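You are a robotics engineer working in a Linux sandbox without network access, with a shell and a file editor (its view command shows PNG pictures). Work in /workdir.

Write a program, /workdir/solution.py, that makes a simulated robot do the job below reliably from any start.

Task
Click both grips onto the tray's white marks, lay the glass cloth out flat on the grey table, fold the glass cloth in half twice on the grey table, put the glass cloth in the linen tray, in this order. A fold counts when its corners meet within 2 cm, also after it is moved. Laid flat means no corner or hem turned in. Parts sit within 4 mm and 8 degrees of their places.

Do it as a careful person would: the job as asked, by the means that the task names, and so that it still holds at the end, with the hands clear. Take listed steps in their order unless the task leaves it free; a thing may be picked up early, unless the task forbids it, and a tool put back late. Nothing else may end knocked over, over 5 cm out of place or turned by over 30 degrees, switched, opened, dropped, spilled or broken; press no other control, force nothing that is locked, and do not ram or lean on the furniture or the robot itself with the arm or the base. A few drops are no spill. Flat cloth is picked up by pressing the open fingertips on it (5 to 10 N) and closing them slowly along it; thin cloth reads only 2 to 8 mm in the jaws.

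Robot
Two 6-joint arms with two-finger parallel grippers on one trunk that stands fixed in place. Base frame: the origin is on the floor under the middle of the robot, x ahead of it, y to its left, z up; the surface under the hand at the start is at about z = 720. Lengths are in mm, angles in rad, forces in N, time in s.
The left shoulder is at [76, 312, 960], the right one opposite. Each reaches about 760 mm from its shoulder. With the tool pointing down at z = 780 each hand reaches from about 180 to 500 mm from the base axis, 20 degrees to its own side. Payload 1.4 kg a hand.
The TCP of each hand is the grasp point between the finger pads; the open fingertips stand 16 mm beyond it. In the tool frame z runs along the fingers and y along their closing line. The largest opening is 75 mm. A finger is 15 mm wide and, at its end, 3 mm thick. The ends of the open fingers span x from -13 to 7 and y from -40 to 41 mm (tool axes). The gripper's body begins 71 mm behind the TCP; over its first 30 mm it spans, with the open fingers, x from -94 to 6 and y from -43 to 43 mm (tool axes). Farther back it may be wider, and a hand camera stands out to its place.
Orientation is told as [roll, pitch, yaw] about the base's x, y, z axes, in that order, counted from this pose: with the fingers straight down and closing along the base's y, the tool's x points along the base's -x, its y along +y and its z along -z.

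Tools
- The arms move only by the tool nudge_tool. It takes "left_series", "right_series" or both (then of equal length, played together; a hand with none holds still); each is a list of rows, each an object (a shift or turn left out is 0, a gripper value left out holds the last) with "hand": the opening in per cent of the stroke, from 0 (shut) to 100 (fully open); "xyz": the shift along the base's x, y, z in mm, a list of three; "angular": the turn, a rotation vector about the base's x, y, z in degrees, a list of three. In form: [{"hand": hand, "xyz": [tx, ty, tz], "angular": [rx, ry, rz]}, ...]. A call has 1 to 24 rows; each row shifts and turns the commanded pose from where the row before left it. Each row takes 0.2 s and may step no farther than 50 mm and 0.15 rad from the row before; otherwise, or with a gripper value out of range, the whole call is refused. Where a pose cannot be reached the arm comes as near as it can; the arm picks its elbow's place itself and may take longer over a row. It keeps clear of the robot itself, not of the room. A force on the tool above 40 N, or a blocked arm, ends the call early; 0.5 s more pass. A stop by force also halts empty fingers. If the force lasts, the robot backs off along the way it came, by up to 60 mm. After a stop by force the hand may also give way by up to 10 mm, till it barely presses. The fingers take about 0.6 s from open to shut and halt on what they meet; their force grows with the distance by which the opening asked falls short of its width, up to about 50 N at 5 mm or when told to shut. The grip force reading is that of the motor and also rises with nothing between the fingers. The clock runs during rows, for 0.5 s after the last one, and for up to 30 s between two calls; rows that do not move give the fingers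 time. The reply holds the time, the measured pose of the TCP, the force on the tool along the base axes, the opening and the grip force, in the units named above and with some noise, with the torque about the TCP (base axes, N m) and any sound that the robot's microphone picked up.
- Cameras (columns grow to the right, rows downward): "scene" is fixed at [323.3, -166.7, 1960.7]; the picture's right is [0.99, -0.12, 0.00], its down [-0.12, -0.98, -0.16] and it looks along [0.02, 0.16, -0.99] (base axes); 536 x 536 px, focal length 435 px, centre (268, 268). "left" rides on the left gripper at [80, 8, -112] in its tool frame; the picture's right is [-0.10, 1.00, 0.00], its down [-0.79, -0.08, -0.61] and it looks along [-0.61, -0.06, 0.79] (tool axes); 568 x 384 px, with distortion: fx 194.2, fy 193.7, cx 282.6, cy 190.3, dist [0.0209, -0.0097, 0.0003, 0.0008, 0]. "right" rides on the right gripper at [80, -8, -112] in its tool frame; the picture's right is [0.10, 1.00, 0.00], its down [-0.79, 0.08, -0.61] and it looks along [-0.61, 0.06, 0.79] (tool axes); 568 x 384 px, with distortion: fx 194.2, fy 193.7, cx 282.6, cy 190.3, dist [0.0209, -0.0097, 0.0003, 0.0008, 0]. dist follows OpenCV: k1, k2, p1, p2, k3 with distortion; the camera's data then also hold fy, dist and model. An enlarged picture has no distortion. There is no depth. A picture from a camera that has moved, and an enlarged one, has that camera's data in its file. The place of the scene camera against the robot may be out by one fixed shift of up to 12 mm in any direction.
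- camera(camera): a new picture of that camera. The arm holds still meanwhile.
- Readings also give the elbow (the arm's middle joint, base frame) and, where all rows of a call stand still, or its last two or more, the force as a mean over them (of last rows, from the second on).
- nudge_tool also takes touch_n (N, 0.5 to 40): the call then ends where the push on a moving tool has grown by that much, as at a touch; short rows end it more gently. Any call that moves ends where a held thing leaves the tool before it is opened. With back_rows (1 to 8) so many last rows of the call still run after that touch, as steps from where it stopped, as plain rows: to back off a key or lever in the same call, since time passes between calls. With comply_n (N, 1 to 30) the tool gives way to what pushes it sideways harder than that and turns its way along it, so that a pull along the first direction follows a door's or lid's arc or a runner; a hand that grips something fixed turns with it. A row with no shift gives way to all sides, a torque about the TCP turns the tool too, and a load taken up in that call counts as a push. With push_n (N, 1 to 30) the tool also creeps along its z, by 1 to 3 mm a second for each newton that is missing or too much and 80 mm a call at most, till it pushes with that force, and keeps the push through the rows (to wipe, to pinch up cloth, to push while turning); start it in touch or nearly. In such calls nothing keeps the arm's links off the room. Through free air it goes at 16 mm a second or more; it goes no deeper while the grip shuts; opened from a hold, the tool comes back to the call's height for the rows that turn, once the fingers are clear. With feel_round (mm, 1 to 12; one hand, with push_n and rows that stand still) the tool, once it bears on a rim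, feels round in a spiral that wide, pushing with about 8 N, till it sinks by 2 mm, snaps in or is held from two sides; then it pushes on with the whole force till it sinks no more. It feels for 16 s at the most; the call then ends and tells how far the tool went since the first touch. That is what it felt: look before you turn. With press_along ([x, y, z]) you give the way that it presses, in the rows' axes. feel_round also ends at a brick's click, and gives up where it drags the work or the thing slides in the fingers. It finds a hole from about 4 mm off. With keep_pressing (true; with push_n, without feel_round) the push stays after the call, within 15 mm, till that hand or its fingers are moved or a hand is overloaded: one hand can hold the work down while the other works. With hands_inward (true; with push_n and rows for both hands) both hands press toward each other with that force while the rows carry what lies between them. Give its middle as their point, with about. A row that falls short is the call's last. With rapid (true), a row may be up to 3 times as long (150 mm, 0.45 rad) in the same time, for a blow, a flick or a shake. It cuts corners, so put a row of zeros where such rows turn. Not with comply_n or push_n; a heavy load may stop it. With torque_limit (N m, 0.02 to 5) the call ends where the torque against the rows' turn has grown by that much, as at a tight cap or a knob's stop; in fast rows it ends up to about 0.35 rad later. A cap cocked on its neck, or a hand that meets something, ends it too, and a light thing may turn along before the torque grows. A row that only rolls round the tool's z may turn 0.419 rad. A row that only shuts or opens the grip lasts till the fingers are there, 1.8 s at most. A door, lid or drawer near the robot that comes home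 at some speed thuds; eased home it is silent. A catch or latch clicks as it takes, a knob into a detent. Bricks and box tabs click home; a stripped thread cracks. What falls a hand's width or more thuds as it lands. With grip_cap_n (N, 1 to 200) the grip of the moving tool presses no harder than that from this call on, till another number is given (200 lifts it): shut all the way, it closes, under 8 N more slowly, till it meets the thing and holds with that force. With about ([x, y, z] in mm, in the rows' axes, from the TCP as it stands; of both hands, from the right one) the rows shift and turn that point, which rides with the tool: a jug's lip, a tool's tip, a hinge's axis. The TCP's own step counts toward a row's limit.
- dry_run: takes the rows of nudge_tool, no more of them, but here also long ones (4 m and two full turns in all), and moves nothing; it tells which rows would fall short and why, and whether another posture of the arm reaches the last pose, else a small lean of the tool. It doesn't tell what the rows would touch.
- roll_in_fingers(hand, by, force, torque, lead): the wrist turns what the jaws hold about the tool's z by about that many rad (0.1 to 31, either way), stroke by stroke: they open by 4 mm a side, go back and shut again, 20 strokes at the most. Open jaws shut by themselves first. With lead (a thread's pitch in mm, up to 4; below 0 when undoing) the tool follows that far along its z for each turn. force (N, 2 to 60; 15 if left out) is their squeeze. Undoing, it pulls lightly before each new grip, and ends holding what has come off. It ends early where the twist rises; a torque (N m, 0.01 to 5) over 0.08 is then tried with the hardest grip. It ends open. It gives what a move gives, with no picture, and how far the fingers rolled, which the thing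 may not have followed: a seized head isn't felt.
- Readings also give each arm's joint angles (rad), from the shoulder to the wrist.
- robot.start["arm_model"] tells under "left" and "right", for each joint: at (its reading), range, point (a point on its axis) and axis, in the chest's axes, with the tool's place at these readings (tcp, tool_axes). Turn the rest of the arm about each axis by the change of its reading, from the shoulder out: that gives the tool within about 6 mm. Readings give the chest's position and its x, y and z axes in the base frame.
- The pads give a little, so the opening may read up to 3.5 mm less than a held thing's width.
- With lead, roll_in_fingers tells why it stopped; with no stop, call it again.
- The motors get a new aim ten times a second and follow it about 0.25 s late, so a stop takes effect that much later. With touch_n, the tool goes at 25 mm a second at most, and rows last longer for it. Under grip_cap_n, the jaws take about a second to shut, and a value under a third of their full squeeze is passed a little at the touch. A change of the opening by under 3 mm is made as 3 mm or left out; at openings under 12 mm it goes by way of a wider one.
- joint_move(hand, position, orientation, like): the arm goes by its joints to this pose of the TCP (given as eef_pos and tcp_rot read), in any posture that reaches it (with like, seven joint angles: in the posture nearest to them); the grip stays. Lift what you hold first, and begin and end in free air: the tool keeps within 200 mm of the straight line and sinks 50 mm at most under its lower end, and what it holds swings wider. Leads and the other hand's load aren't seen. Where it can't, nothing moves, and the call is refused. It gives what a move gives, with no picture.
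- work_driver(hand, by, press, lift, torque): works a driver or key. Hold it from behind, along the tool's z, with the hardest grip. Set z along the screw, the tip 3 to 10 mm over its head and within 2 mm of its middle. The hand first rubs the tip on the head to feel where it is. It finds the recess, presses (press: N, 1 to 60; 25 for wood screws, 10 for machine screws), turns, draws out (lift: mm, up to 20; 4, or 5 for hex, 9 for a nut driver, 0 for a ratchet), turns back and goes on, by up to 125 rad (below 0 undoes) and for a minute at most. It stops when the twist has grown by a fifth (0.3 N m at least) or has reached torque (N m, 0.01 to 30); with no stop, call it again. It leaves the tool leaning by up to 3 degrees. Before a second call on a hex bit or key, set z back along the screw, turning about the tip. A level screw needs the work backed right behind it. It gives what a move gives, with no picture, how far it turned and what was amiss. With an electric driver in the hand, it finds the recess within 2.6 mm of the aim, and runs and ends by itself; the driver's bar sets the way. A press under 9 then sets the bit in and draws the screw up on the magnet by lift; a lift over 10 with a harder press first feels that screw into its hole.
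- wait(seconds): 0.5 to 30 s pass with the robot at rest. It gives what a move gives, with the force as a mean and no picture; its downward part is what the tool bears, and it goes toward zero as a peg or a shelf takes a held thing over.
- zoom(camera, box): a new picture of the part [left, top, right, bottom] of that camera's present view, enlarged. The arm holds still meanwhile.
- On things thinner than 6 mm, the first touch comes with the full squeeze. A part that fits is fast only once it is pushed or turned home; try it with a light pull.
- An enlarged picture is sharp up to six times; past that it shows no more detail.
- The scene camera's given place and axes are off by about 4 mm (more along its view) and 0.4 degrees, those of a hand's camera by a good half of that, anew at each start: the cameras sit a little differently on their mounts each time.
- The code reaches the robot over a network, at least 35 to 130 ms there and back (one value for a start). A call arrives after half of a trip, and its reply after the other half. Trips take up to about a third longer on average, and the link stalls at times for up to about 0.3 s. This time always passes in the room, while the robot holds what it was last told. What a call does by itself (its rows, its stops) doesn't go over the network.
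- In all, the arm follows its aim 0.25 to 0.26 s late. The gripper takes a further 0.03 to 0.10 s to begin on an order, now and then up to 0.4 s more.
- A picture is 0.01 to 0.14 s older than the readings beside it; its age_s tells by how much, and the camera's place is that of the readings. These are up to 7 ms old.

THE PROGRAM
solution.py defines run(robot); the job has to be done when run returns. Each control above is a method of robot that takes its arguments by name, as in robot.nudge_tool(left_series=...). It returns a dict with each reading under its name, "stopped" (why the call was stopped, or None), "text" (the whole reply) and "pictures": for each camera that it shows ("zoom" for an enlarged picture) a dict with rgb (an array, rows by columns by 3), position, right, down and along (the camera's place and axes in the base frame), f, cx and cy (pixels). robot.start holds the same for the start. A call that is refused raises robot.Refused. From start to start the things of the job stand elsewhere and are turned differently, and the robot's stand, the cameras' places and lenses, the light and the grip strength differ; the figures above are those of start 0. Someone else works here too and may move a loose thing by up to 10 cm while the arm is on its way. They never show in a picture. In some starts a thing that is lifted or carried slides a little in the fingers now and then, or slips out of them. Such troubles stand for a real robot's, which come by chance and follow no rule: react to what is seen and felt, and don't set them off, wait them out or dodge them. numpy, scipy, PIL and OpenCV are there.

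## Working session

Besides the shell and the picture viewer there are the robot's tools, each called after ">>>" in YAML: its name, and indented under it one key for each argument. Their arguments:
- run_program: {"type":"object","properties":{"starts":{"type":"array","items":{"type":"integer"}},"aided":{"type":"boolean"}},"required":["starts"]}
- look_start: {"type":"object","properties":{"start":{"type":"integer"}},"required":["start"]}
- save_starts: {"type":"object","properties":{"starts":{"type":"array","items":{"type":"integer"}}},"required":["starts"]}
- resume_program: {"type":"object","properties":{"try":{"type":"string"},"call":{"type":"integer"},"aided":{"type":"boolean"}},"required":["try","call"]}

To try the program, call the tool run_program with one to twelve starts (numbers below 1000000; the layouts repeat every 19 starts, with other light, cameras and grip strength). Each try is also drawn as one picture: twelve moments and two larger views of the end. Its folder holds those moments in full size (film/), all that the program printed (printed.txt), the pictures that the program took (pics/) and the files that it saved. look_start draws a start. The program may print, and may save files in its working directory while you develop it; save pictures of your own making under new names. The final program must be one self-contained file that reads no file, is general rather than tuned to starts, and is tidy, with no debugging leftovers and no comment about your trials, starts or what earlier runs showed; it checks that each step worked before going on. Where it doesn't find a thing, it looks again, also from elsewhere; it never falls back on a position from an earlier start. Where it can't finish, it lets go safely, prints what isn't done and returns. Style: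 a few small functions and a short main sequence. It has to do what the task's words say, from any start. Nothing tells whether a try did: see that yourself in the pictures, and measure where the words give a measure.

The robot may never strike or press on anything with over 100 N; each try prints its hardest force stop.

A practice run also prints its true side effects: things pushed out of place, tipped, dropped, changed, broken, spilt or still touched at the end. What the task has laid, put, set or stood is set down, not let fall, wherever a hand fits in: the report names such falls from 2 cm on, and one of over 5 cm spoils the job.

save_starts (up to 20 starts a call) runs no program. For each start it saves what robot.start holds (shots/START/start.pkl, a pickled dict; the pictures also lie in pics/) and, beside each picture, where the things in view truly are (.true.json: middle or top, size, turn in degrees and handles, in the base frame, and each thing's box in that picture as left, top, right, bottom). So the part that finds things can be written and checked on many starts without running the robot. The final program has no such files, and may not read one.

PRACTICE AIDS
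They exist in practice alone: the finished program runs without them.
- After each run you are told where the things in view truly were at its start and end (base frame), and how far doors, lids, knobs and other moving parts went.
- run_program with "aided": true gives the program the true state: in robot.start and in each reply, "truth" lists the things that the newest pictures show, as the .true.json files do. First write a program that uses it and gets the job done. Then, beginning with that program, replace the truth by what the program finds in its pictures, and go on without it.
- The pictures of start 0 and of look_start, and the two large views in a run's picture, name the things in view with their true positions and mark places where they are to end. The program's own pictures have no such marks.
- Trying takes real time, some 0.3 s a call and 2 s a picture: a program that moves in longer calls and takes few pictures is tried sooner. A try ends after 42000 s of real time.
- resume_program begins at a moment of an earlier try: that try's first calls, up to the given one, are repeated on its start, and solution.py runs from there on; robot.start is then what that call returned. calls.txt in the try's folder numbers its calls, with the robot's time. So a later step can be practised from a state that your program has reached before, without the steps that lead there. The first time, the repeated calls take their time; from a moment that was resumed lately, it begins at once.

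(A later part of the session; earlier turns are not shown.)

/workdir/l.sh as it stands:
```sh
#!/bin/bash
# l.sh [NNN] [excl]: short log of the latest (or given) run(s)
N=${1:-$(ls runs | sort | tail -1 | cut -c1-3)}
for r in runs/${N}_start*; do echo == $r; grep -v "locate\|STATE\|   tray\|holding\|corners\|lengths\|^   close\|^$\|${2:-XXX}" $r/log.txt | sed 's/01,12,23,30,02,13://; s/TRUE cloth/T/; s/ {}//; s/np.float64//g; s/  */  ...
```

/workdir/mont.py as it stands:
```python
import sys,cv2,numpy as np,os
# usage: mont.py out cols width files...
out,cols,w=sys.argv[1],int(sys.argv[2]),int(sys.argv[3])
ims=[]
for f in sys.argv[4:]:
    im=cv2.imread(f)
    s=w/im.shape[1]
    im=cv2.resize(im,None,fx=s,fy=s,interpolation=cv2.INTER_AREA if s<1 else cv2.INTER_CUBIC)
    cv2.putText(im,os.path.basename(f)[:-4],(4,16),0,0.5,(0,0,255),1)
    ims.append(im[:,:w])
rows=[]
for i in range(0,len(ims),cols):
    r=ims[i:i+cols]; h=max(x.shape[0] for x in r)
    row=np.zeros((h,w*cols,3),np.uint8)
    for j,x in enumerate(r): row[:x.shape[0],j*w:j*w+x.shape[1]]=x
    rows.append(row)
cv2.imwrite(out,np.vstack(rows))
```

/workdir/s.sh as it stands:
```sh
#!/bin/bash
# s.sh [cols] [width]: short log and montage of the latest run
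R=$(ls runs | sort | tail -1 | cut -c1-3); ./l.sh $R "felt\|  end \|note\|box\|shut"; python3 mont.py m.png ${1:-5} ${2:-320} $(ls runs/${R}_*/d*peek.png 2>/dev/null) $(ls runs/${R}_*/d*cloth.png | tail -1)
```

>>> resume_program:
  try: "150_start41"
  call: 475
  aided: true

```text
start 41: the program ran to its end; ended at 513 s after 56 calls; force stops 0; side effects: none; picture: runs/153_start41/film.png
truly, at the start (base frame, mm): linen tray middle [454.0, 299.0, 740.0], turned -93.0 degrees; tray grip middle [405.0, 321.0, 736.0], turned -93.0 degrees; tray grip middle [503.0, 276.0, 736.0], turned -93.0 degrees; glass cloth middle [489.0, -218.0, 738.0], its own corners [[434.0, -104.0, 721.0], [576.0, -128.0, 721.0], [482.0, -250.0, 743.0], [325.0, -310.0, 722.0]], 30% lying open; grey table top [597.0, -11.0, 720.0], turned -90.0 degrees; linen tray top [454.0, 299.0, 725.0], turned -3.0 degrees
truly, at the end (base frame, mm): linen tray middle [598.0, 300.0, 740.0], turned -94.0 degrees; tray grip middle [436.0, 312.0, 759.0], turned -94.0 degrees; tray grip middle [761.0, 288.0, 759.0], turned -94.0 degrees; glass cloth middle [622.0, 308.0, 733.0], its own corners [[754.0, 359.0, 728.0], [752.0, 356.0, 726.0], [744.0, 351.0, 731.0], [747.0, 355.0, 729.0]], 23% lying open; grey table top [597.0, -11.0, 720.0], turned -90.0 degrees; linen tray top [598.0, 300.0, 725.0], turned -4.0 degrees
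```

```bash
cd /workdir && ./s.sh 5 330
```

```text
== runs/153_start41
 T [[259, 498, 708], [262, 493, 705], [271, 496, 718], [266, 497, 711]] 0.25 734.0 [ 6.6 16.1 8.7 7.7 15.7 8.2]
 packet [343.8 394.5 722. ] [245.55870056152344, 156.41453552246094] 88.99491119384766
 lean 10
 peek out [[319, 529, 760]] c0 [259 498 708] 0-3 [-7 1 -3] 1-2 [ -9 -3 -13] 0-1 [-3 5 3] 3-2 [-5 1 -7]
 peek under [[320, 489, 727]] c0 [259 498 708] 0-3 [-7 1 -3] 1-2 [ -9 -3 -13] 0-1 [-3 5 3] 3-2 [-5 1 -7]
 peek up [[320, 489, 762]] c0 [259 501 730] 0-3 [-7 2 -2] 1-2 [ -7 4 -13] 0-1 [-4 2 9] 3-2 [-4 4 -2]
 lean 22.194707479108484
 wings 25 fwd,side,up [[8, -54, -3], [0, -57, 2], [-9, -51, 1], [-11, -47, -1]]
 wings 110 fwd,side,up [[9, -55, -4], [-5, -58, 1], [-11, -51, 0], [-13, -48, -2]]
 wings hang fwd,side,up [[12, -54, -1], [-8, -60, 2], [-13, -56, -2], [-15, -52, -3]]
 peek hang [] c0 [453 391 994] 0-3 [2 2 4] 1-2 [25 3 1] 0-1 [-22 4 4] 3-2 [1 5 1]
 wings 185 fwd,side,up [[14, -55, -1], [-7, -62, 2], [-15, -58, -3], [-17, -54, -3]]
 wings 90 fwd,side,up [[8, -49, 3], [-3, -54, 6], [-14, -52, -1], [-23, -47, -2]]
 peek 90 [] c0 [651 369 845] 0-3 [11 1 6] 1-2 [31 0 5] 0-1 [-11 6 2] 3-2 [9 5 1]
 wings 40 fwd,side,up [[0, -47, 2], [-13, -49, 5], [-23, -46, -4], [-25, -42, -4]]
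 wings open fwd,side,up [[26, -51, -46], [28, -53, -44], [22, -49, -42], [19, -44, -40]]
 T [[754, 359, 728], [752, 356, 726], [744, 351, 731], [747, 355, 729]] 0.23 779.0 [ 4.1 10.7 5.4 8.1 13.2 5.9]
```

View /workdir/m.png

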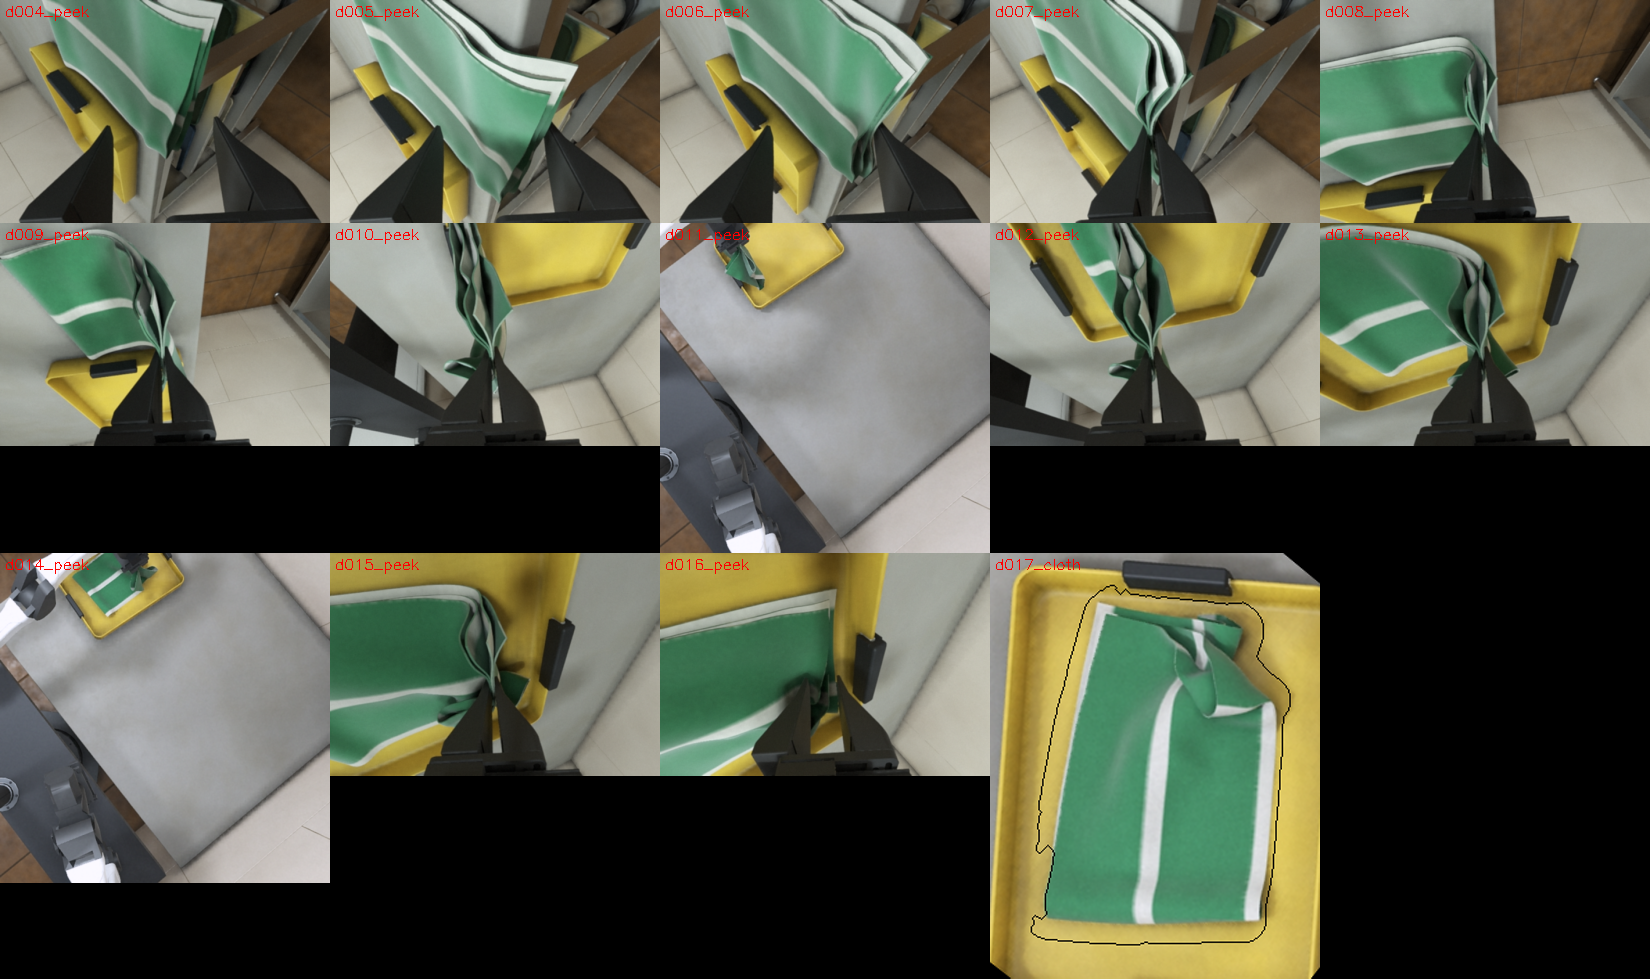

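```bash
cd /workdir; ls; wc -l src/*.py dev/e2.py
```

```text
__pycache__
b.sh
cl.sh
dev
gl.sh
kin_test.py
l.sh
lg.sh
m.png
m1.png
m2.sh
mk.sh
mm.sh
mont.py
nog.sh
pics
pk.py
r3.sh
runs
s.sh
sec.sh
sh.sh
shots
sl.sh
solution.py
src
src_old4
src_old5
src_old6
src_old7
src_old8
st.py
start0
v.sh
x2.sh
x3.sh
x4.py
   65 src/0_dev.py
  350 src/1_core.py
  124 src/2_vision.py
  249 src/3_tray.py
  129 src/4_see.py
  476 src/5_cloth.py
   60 src/6_main.py
  126 dev/e2.py
 1579 total
```

```bash
cd /workdir; cat src/0_dev.py src/1_core.py
```

```text
# DEV-BEGIN
import pickle, time, builtins
LOG = open("log.txt", "a", buffering=1) if __name__ != "__main__" else None
def print(*a, **k):
    builtins.print(*a, **k, file=LOG)
def notes(reply):
    extra = [l for l in reply["text"].split("\n") if not l.startswith(("t:", "left_", "right_", "chest", "left joints allow", "right joints allow", "stops so far", "hardest press"))]
    if extra: print("   note:", reply["t"], [e[:150] for e in extra])

COUNT = [0]
def save(name, image):
    COUNT[0] += 1
    cv2.imwrite(f"d{COUNT[0]:03d}_{name}.png", np.clip(image[:, :, ::-1], 0, 255).astype(np.uint8))

def show_fit(rig, hand, view, points, change, after, fitted, seen, before):
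    e = rig.error(hand, rig.joints(hand)); sd = np.sqrt(np.diag(after))
    print(f"   locate#{COUNT[0] + 1}", hand, "chg", change[:3], np.degrees(change[3:]), "err", e[:3], np.degrees(e[3:]), "sd", sd[:3], np.degrees(sd[3:]), "fit", fitted, "/", seen, "chi", round(change @ np.linalg.solve(before, change), 1))
    im = view.image.copy()
    for q in view.pixels(points)[::3]:
        if 0 <= q[0] < im.shape[1] - 1 and 0 <= q[1] < im.shape[0] - 1: im[int(q[1] + 0.5), int(q[0] + 0.5)] = (255, 0, 0)
    save("loc_" + hand, im)

def show(rig, tag, hands=HANDS):
    for h in hands:
        print(f"{tag} t={rig.now['t']} {h}", rig.pose(h).pos, "lag", rig.read(h).pos - rig.aim[h].pos, np.degrees(turn_between(rig.aim[h].rot, rig.read(h).rot)), "F", np.array(rig.now[h + "_contact_force"]), "w", rig.width(h))

def true_things(rig, name):
    return [x for x in (getattr(rig, "truth", None) or []) if x["name"] == name]

def true_corners(rig):
    for t in true_things(rig, "glass cloth"):
        c = np.array(t["own_corners"])
        print("   TRUE cloth", c.astype(int).tolist(), t["lies_open"], t["top_z"], "01,12,23,30,02,13:", np.array([norm(c[i] - c[j]) for i, j in ((0, 1), (1, 2), (2, 3), (3, 0), (0, 2), (1, 3))]), {k: v for k, v in t.items() if k not in ("name", "centre", "corners", "own_corners", "top_z", "lies_open")})
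        return c

def dump(rig):
    print("STATE", rig.now["t"], repr(dict(state=np.r_[rig.calibration.state, rig.mount["left"], rig.mount["right"]].round(5).tolist())))

def true_grips(rig, tag=""):
    trays = [t for t in true_things(rig, "linen tray") if "centre" in t]
    for g in true_things(rig, "tray grip"):
        if trays and (not tag or g["centre"][2] > 740):
            t = trays[0]; d = np.array(g["centre"]) - t["centre"]
            print("   TRUE grip", tag, "in tray", np.array([d @ heading(t["yaw"] + 90), d @ heading(t["yaw"] + 180)]), g["foot_top_z"], "yaw", wrap(g["yaw"] - t["yaw"], 180), "tilt", g["tilt"], "tray", t["centre"][:2], t["yaw"] + 90)
# DEV-END

# DEV-BEGIN
def restore(rig, state):
    rig.calibration.state = np.array(state[:15]); rig.calibration.spread *= 0.15
    if len(state) > 15: rig.mount = {"left": np.array(state[15:18]), "right": np.array(state[18:21])}
S17 = [-3e-05, -0.00263, 0.00853, -0.06736, -0.00308, 0.07092, -0.0169, 0.00509, -0.02083, -0.02843, 0.01307, 0.01047, -3.3957, -8.29311, -0.1647]
# DEV-END
# DEV-BEGIN
BOX = [150, 60, 420, 240]
def peek(rig, hands, tag=""):
    for h in hands:
        save("peek", rig.robot.zoom(camera=h, box=BOX)["pictures"]["zoom"]["rgb"])
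    if not hands: save("peek", rig.look((450, -100), 420).image)
    for h in list(hands) + ["left"]:
        rig.glance(h); c = true_things(rig, "glass cloth")
        if c: break
    c = np.array(c[0]["own_corners"]) if c else np.zeros((4, 3))
    print("   peek", tag, [rig.pose(h).pos.round().astype(int).tolist() for h in hands], "c0", c[0].astype(int), "0-3", (c[0] - c[3]).astype(int), "1-2", (c[1] - c[2]).astype(int), "0-1", (c[0] - c[1]).astype(int), "3-2", (c[3] - c[2]).astype(int))
# DEV-END
"""Click two grips onto a tray, spread a glass cloth, fold it twice and lay it in the tray.

All places are in the frame of the scene camera's picture. The hand cameras are matched against what
that picture shows, and a running estimate of the arms' joint errors turns such places into commands.
"""
import copy
from collections import namedtuple
from contextlib import suppress
from itertools import product

import cv2
import numpy as np
from scipy import ndimage
from scipy.spatial import cKDTree
from scipy.spatial.transform import Rotation

np.set_printoptions(precision=1, suppress=True, linewidth=170)  # DEV
HANDS = ("left", "right")
UP = np.array([0.0, 0.0, 1.0])
TOOL_DOWN = np.diag([-1.0, 1.0, -1.0])
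TABLE = 720.0
TIP = 16.5  # from the TCP down to where the fingertips touch
STROKE = 75.0
TRUNK = 238.0  # how far ahead an upright wrist has to stay to clear the robot
JOINT_STIFFNESS = np.array([70.0, 70.0, 70.0, 8.7, 8.7, 8.7])  # N m per rad

Pose = namedtuple("Pose", "pos rot")
norm = np.linalg.norm


class Trouble(Exception):
    """A step did not go as planned."""


# ---------------------------------------------------------------- geometry

def unit(vector):
    return np.asarray(vector, float) / (norm(vector) + 1e-12)


def turn(rotation_vector):
    return cv2.Rodrigues(np.asarray(rotation_vector, float))[0]


def turn_between(start, end):
    return Rotation.from_matrix(end @ start.T).as_rotvec()


def heading(degrees):
    return np.array([np.cos(np.radians(degrees)), np.sin(np.radians(degrees)), 0.0])


def bearing(vector):
    return np.degrees(np.arctan2(vector[1], vector[0]))


def wrap(degrees, period=360.0):
    return (degrees + period / 2) % period - period / 2


def at(place, z):
    return np.array([place[0], place[1], z], float)


def raised(pose, height):
    return Pose(pose.pos + height * UP, pose.rot)


def facing(degrees, lean=0.0):
    """The tool with its camera behind it and its fingers leaning toward a bearing; it closes across that."""
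    return turn(np.radians(degrees) * UP) @ turn([0.0, -np.radians(lean), 0.0]) @ TOOL_DOWN


# ---------------------------------------------------------------- the robot

class Arm:
    """Kinematics of one arm."""

    def __init__(self, model, chest):
        self.real = [i for i, axis in enumerate(model["axis"]) if norm(axis) > 0.5]
        self.home = np.array(model["at"])[self.real]
        self.low, self.high = np.array(model["range"])[self.real].T
        self.points = np.array(model["point"])[self.real] + chest
        self.axes = np.array([unit(model["axis"][i]) for i in self.real])
        self.tool = Pose(np.array(model["tcp"]) + chest, np.array(model["tool_axes"]).T)

    def forward(self, joints):
        """The tool's pose, and its shift and turn per rad of each joint."""
        rot, shift, points, axes = np.eye(3), np.zeros(3), [], []
        for axis, point, angle in zip(self.axes, self.points, joints - self.home):
            points.append(rot @ point + shift)
            axes.append(rot @ axis)
            step = turn(axis * angle)
            shift, rot = shift + rot @ (point - step @ point), rot @ step
        pose = Pose(rot @ self.tool.pos + shift, rot @ self.tool.rot)
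        return pose, np.vstack([np.cross(axes, pose.pos - np.array(points)).T, np.array(axes).T])

    def solve(self, pose, margin=0.0):
        """The joint angles that come nearest to a pose, and whether they reach it."""
        low, high = self.low + margin * np.array([1, 1, 5, 1, 1, 1]), self.high - margin
        scale = np.repeat([1.0, 200.0], 3)
        joints = self.home.copy()
        for _ in range(25):
            now, slopes = self.forward(joints)
            miss, slopes = scale * np.r_[pose.pos - now.pos, turn_between(now.rot, pose.rot)], scale[:, None] * slopes
            if norm(miss) < 0.3:
                return joints, True
            step = np.linalg.solve(slopes.T @ slopes + 30 * np.eye(6), slopes.T @ miss)
            joints = np.clip(joints + step * min(1.0, 0.5 / np.abs(step).max()), low, high)
        return joints, False


class Calibration:
    """A Kalman filter for both arms' joint errors and the scene camera's shift."""

    FIRST = np.radians([0.7, 0.7, 1.0, 2.5, 2.0, 2.5])
    DRIFT = np.radians([0.25, 0.25, 0.35, 0.9, 0.6, 0.6])

    def __init__(self):
        self.state = np.zeros(15)
        self.spread = np.diag(np.r_[self.FIRST, self.FIRST, 9.0, 9.0, 1.5] ** 2)
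        self.posture = {}

    @staticmethod
    def effect(hand, slopes):
        blocks = [slopes * (hand == other) for other in HANDS]
        return np.hstack(blocks + [np.eye(6, 3)])

    def error(self, hand, slopes):
        return self.effect(hand, slopes) @ self.state

    def doubt(self, hand, joints, slopes):
        """The covariance of the error at a new posture."""
        share = min(1.0, 0.1 + norm(joints - self.posture.get(hand, joints)))
        self.posture[hand] = joints
        own = np.arange(6) + 6 * HANDS.index(hand)
        self.spread[own, own] += share * self.DRIFT ** 2
        effect = self.effect(hand, slopes)
        return effect @ self.spread @ effect.T

    def learn(self, hand, slopes, change, before, after):
        gain = self.spread @ self.effect(hand, slopes).T @ np.linalg.inv(before)
        self.state += gain @ change
        self.spread -= gain @ (before - after) @ gain.T


class Rig:
    """The robot with its commanded poses, its latest readings and its calibration."""

    def __init__(self, robot):
        self.robot, self.now = robot, robot.start
        if "left_eef_pos" not in self.now:  # DEV
            self.now = robot.wait(seconds=0.5)  # DEV
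        if "scene" not in robot.start["pictures"]:  # DEV
            robot.start["pictures"]["scene"] = robot.camera(camera="scene")["pictures"]["scene"]  # DEV
        self.scene = View(robot.start["pictures"]["scene"])
        self.arms = {h: Arm(robot.start["arm_model"][h], np.array(self.now["chest position"])) for h in HANDS}
        self.aim = {h: self.read(h) for h in HANDS}
        self.trim = {h: np.zeros(6) for h in HANDS}  # what the joints' sag and friction take from a command just now
        self.jolted = set()  # hands whose command is not known well since a stop
        self.mount = {h: np.zeros(3) for h in HANDS}  # how far each camera sits off its given place, in tool axes
        self.clicks = 0
        self.calibration = Calibration()

    def read(self, hand):
        rot = Rotation.from_euler("xyz", self.now[hand + "_tcp_rot"]).as_matrix() @ TOOL_DOWN
        return Pose(np.array(self.now[hand + "_eef_pos"]), rot)

    def joints(self, hand):
        return np.array(self.now[hand + "_joint angles"])[self.arms[hand].real]

    def width(self, hand):
        return self.now[hand + "_grip_width"]

    def error(self, hand, joints):
        return self.calibration.error(hand, self.arms[hand].forward(joints)[1])

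    def pose(self, hand):
        """Where the tool truly is, as far as is known."""
        read, error = self.read(hand), self.error(hand, self.joints(hand))
        return Pose(read.pos + error[:3], turn(error[3:]) @ read.rot)

    def command(self, hand, pose, load=(0.0, 0.0, 0.0)):
        """The command that brings the tool truly to a pose, also where a load (N) acts on its fingertips."""
        arm = self.arms[hand]
        slopes = arm.forward(arm.solve(pose)[0])[1]
        torques = slopes.T @ np.r_[load, np.cross(-TIP * UP, load)] / 1000
        change = self.trim[hand] - self.calibration.error(hand, slopes) - slopes @ (torques / JOINT_STIFFNESS)
        return Pose(pose.pos + change[:3], turn(change[3:]) @ pose.rot)

    def reaches(self, hand, pose, load=(0.0, 0.0, 0.0)):
        goal = self.command(hand, pose, load)
        overhang = 42 * max(0.0, -goal.rot[0, 0]) + 105 * min(goal.rot[0, 2], 0.55)
        return goal.pos[0] - overhang > TRUNK and self.arms[hand].solve(goal, 0.08)[1]

    def play(self, rows, **options):
        """Send rows; a stop, a slip or a row that falls short is trouble."""
        for first in range(0, len(next(iter(rows.values()))), 24):
            self.now = self.robot.nudge_tool(**{h + "_series": r[first:first + 24] for h, r in rows.items()}, **options)
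            notes(self.now)  # DEV
            self.clicks += any(line.startswith("heard") and ("snap" in line or "click" in line) for line in self.now["text"].splitlines())
            if self.now["stopped"] or "out of reach" in self.now["text"]:
                self.aim.update({h: self.read(h) for h in rows})
                self.jolted.update(rows)
                raise Trouble(self.now["stopped"] or "a place is out of reach")

    def steer(self, paths, step=30.0, openings=(), **options):
        """Play paths of commanded poses, at most step mm a row, with an opening of the jaws for each pose if given."""
        rows = {h: [] for h in paths}
        for index, goals in enumerate(zip(*paths.values())):
            legs = {h: (goal.pos - self.aim[h].pos, turn_between(self.aim[h].rot, goal.rot)) for h, goal in zip(paths, goals)}
            count = int(max(max(norm(shift) / step, norm(spin) / min(0.14, 0.006 * step)) for shift, spin in legs.values())) + 1
            jaws = {"hand": 100 * openings[index] / STROKE} if len(openings) else {}
            for hand, (shift, spin) in legs.items():
                rows[hand] += [{"xyz": (shift / count).tolist(), "angular": np.degrees(spin / count).tolist(), **jaws}] * count
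            self.aim.update(zip(paths, goals))
        self.play(rows, **options)

    def move(self, paths, step=30.0, load=(0.0, 0.0, 0.0), **options):
        """Move hands together through true poses: one pose or a list of them for each."""
        paths = {h: [path] if isinstance(path, Pose) else path for h, path in paths.items()}
        self.steer({h: [self.command(h, pose, load) for pose in path] for h, path in paths.items()}, step, **options)

    def travel(self, goals):
        """Move hands through free air the way that their joints turn, rising or sinking evenly."""
        paths = {}
        for hand, goal in goals.items():
            arm, start = self.arms[hand], self.pose(hand)
            self.trim[hand] = np.zeros(6)
            if hand in self.jolted:
                self.jolted.remove(hand)
                self.aim[hand] = self.read(hand)
            first, last = arm.solve(start)[0], arm.solve(goal)[0]
            between = {share: arm.forward(first + share * (last - first))[0] for share in (0.25, 0.5, 0.75)}
            paths[hand] = [Pose(at(pose.pos, start.pos[2] + share * (goal.pos - start.pos)[2]), pose.rot) for share, pose in between.items()] + [goal]
        self.move(paths, step=48)

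    def settle(self, goals, within=1.0, tries=4):
        """Go to poses in free air and work off what the soft joints fall short of them."""
        self.move(goals, step=15)
        for _ in range(tries):
            misses = {h: np.r_[goal.pos - self.pose(h).pos, turn_between(self.pose(h).rot, goal.rot)] for h, goal in goals.items()}
            if all(norm(miss[:3]) < within and norm(miss[3:]) < 0.009 * within for miss in misses.values()):
                return
            for hand, miss in misses.items():
                self.trim[hand] += 0.9 * miss
            self.move(goals)

    def press(self, goals, force):
        """Bear down on what the tools rest on at these poses, without skidding."""
        self.move(goals, step=7, load=force * UP)

    def rests_at(self, hand, goal, fingers=2):
        """Correct the calibration by a tool that rests at a goal's height, and on two fingers at its slope; gives by how much it was off."""
        joints, pose = self.joints(hand), self.pose(hand)
        slopes = self.arms[hand].forward(joints)[1]
        before = self.calibration.doubt(hand, joints, slopes)
        felt = np.array([np.r_[UP, 0, 0, 0], np.r_[0, 0, 0, np.cross(pose.rot[:, 1], UP)]])
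        miss = np.array([goal.pos[2] - pose.pos[2], goal.rot[2, 1] - pose.rot[2, 1]])
        gain = before @ felt.T @ np.linalg.inv(felt @ before @ felt.T + np.diag([0.4, 0.002 if fingers == 2 else 1.0]) ** 2)
        self.calibration.learn(hand, slopes, gain @ miss, before, before - gain @ felt @ before)
        return miss

    def unload(self, hands):
        """Take the push off the tools, so that they cannot spring forward."""
        with suppress(Trouble):
            self.steer({h: [raised(self.read(h), 2)] for h in hands}, step=20)

    def jaws(self, hands, *openings, **options):
        self.play({h: [{"hand": 100 * mm / STROKE} for mm in openings] for h in hands}, **options)

    def enlarge(self, camera, view, centre, half):
        """An enlarged picture of a square on the table, of which a view shows the whole."""
        corners = view.pixels([at(centre, TABLE) + 1.2 * half * heading(angle) for angle in range(0, 360, 30)])
        size = np.array(view.image.shape[1::-1])
        span = int(min(np.ptp(corners, axis=0).max(), size.min()))
        left, top = np.clip(corners.mean(0) - span / 2, 0, size - span).astype(int).tolist()
        reply = self.robot.zoom(camera=camera, box=[left, top, left + span, top + span])
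        self.truth = reply.get("truth")  # DEV
        return View(reply["pictures"]["zoom"])

    def look(self, centre, half):
        return self.enlarge("scene", self.scene, centre, half)

    def placed(self, hand, view):
        """A picture of a hand's camera, placed where that camera truly is."""
        read = self.read(hand)
        view = view.moved(read.pos, np.r_[read.rot @ self.mount[hand], 0, 0, 0])
        return view.moved(read.pos, self.error(hand, self.joints(hand)))

    def glance(self, hand):
        reply = self.robot.camera(camera=hand)
        self.truth = reply.get("truth")  # DEV
        return self.placed(hand, View(reply["pictures"][hand]))

    def peer(self, hand, centre, half):
        return self.placed(hand, self.enlarge(hand, self.glance(hand), centre, half))

    def sight_fingers(self, hand):
        """Learn how a camera sits on its hand from where it shows the tip of the shut fingers."""
        self.jaws([hand], 0)
        view, pose, steps = self.glance(hand), self.pose(hand), np.arange(-12, 12.1, 0.25)
        tip, across = pose.pos + pose.rot @ [5.0, 0.0, 15.3], pose.rot[:, 1]
        down = np.cross(unit(tip - view.centre), across)
        light = view.sample(tip + steps[:, None, None] * down + steps[None, :, None] * across).max(-1)
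        dark = biggest(light < np.sqrt(np.percentile(light, 2) * np.median(light)))
        top = np.argmax(dark.sum(1) > 8)
        end = dark[top + 6:top + 18]
        print("   fingers", hand, steps[top], (end * steps).sum() / end.sum(), end.sum() / 48)  # DEV
        if abs(steps[top]) < 7 and 3.5 < end.sum() / 48 < 6.5:
            self.mount[hand] -= (steps[top] * down + (end * steps).sum() / end.sum() * across) @ pose.rot

    def locate(self, hand, outline, colour, blur=1.0):
        """Correct the calibration by matching a hand's picture to a known outline; gives the corrected picture."""
        view, pose, joints = self.glance(hand), self.pose(hand), self.joints(hand)
        places, normals = borders(colour(view.image))
        clear = clear_of_fingers(view, pose, self.width(hand), places)
        slopes = self.arms[hand].forward(joints)[1]
        before = self.calibration.doubt(hand, joints, slopes)
        points, tangents = outline(view)
        change, after, fitted = align(places[clear], normals[clear], lambda change: drawn(view.moved(pose.pos, change), points, tangents), before, blur)
        show_fit(self, hand, view.moved(pose.pos, change), points, change, after, fitted, clear.sum(), before)  # DEV
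        if fitted < 60 or change @ np.linalg.solve(before, change) > 45:
            raise Trouble("the hand camera does not see things where they were")
        self.calibration.learn(hand, slopes, change, before, after)
        return view.moved(pose.pos, change)



PARKED = {"left": Pose(np.array([170.0, 520.0, 960.0]), facing(30)), "right": Pose(np.array([130.0, -80.0, 1010.0]), facing(75, 25))}


def park(rig, hands=HANDS):
    """Take hands up and out of the scene camera's way."""
    poses = {h: rig.pose(h) for h in hands}
    with suppress(Trouble):
        rig.move({h: Pose(at(pose.pos, max(pose.pos[2], 830)), pose.rot) for h, pose in poses.items()}, step=40)
    rig.travel({h: PARKED[h] for h in hands})


def let_go(rig, hands):
    """Open hands where they are, and park them."""
    opening = max(40, *(rig.width(h) for h in hands))
    for _ in range(4):
        rig.unload(hands)
        with suppress(Trouble):
            rig.jaws(hands, opening)
        if min(rig.width(h) for h in hands) > opening - 5:
            break
    park(rig, hands)
```

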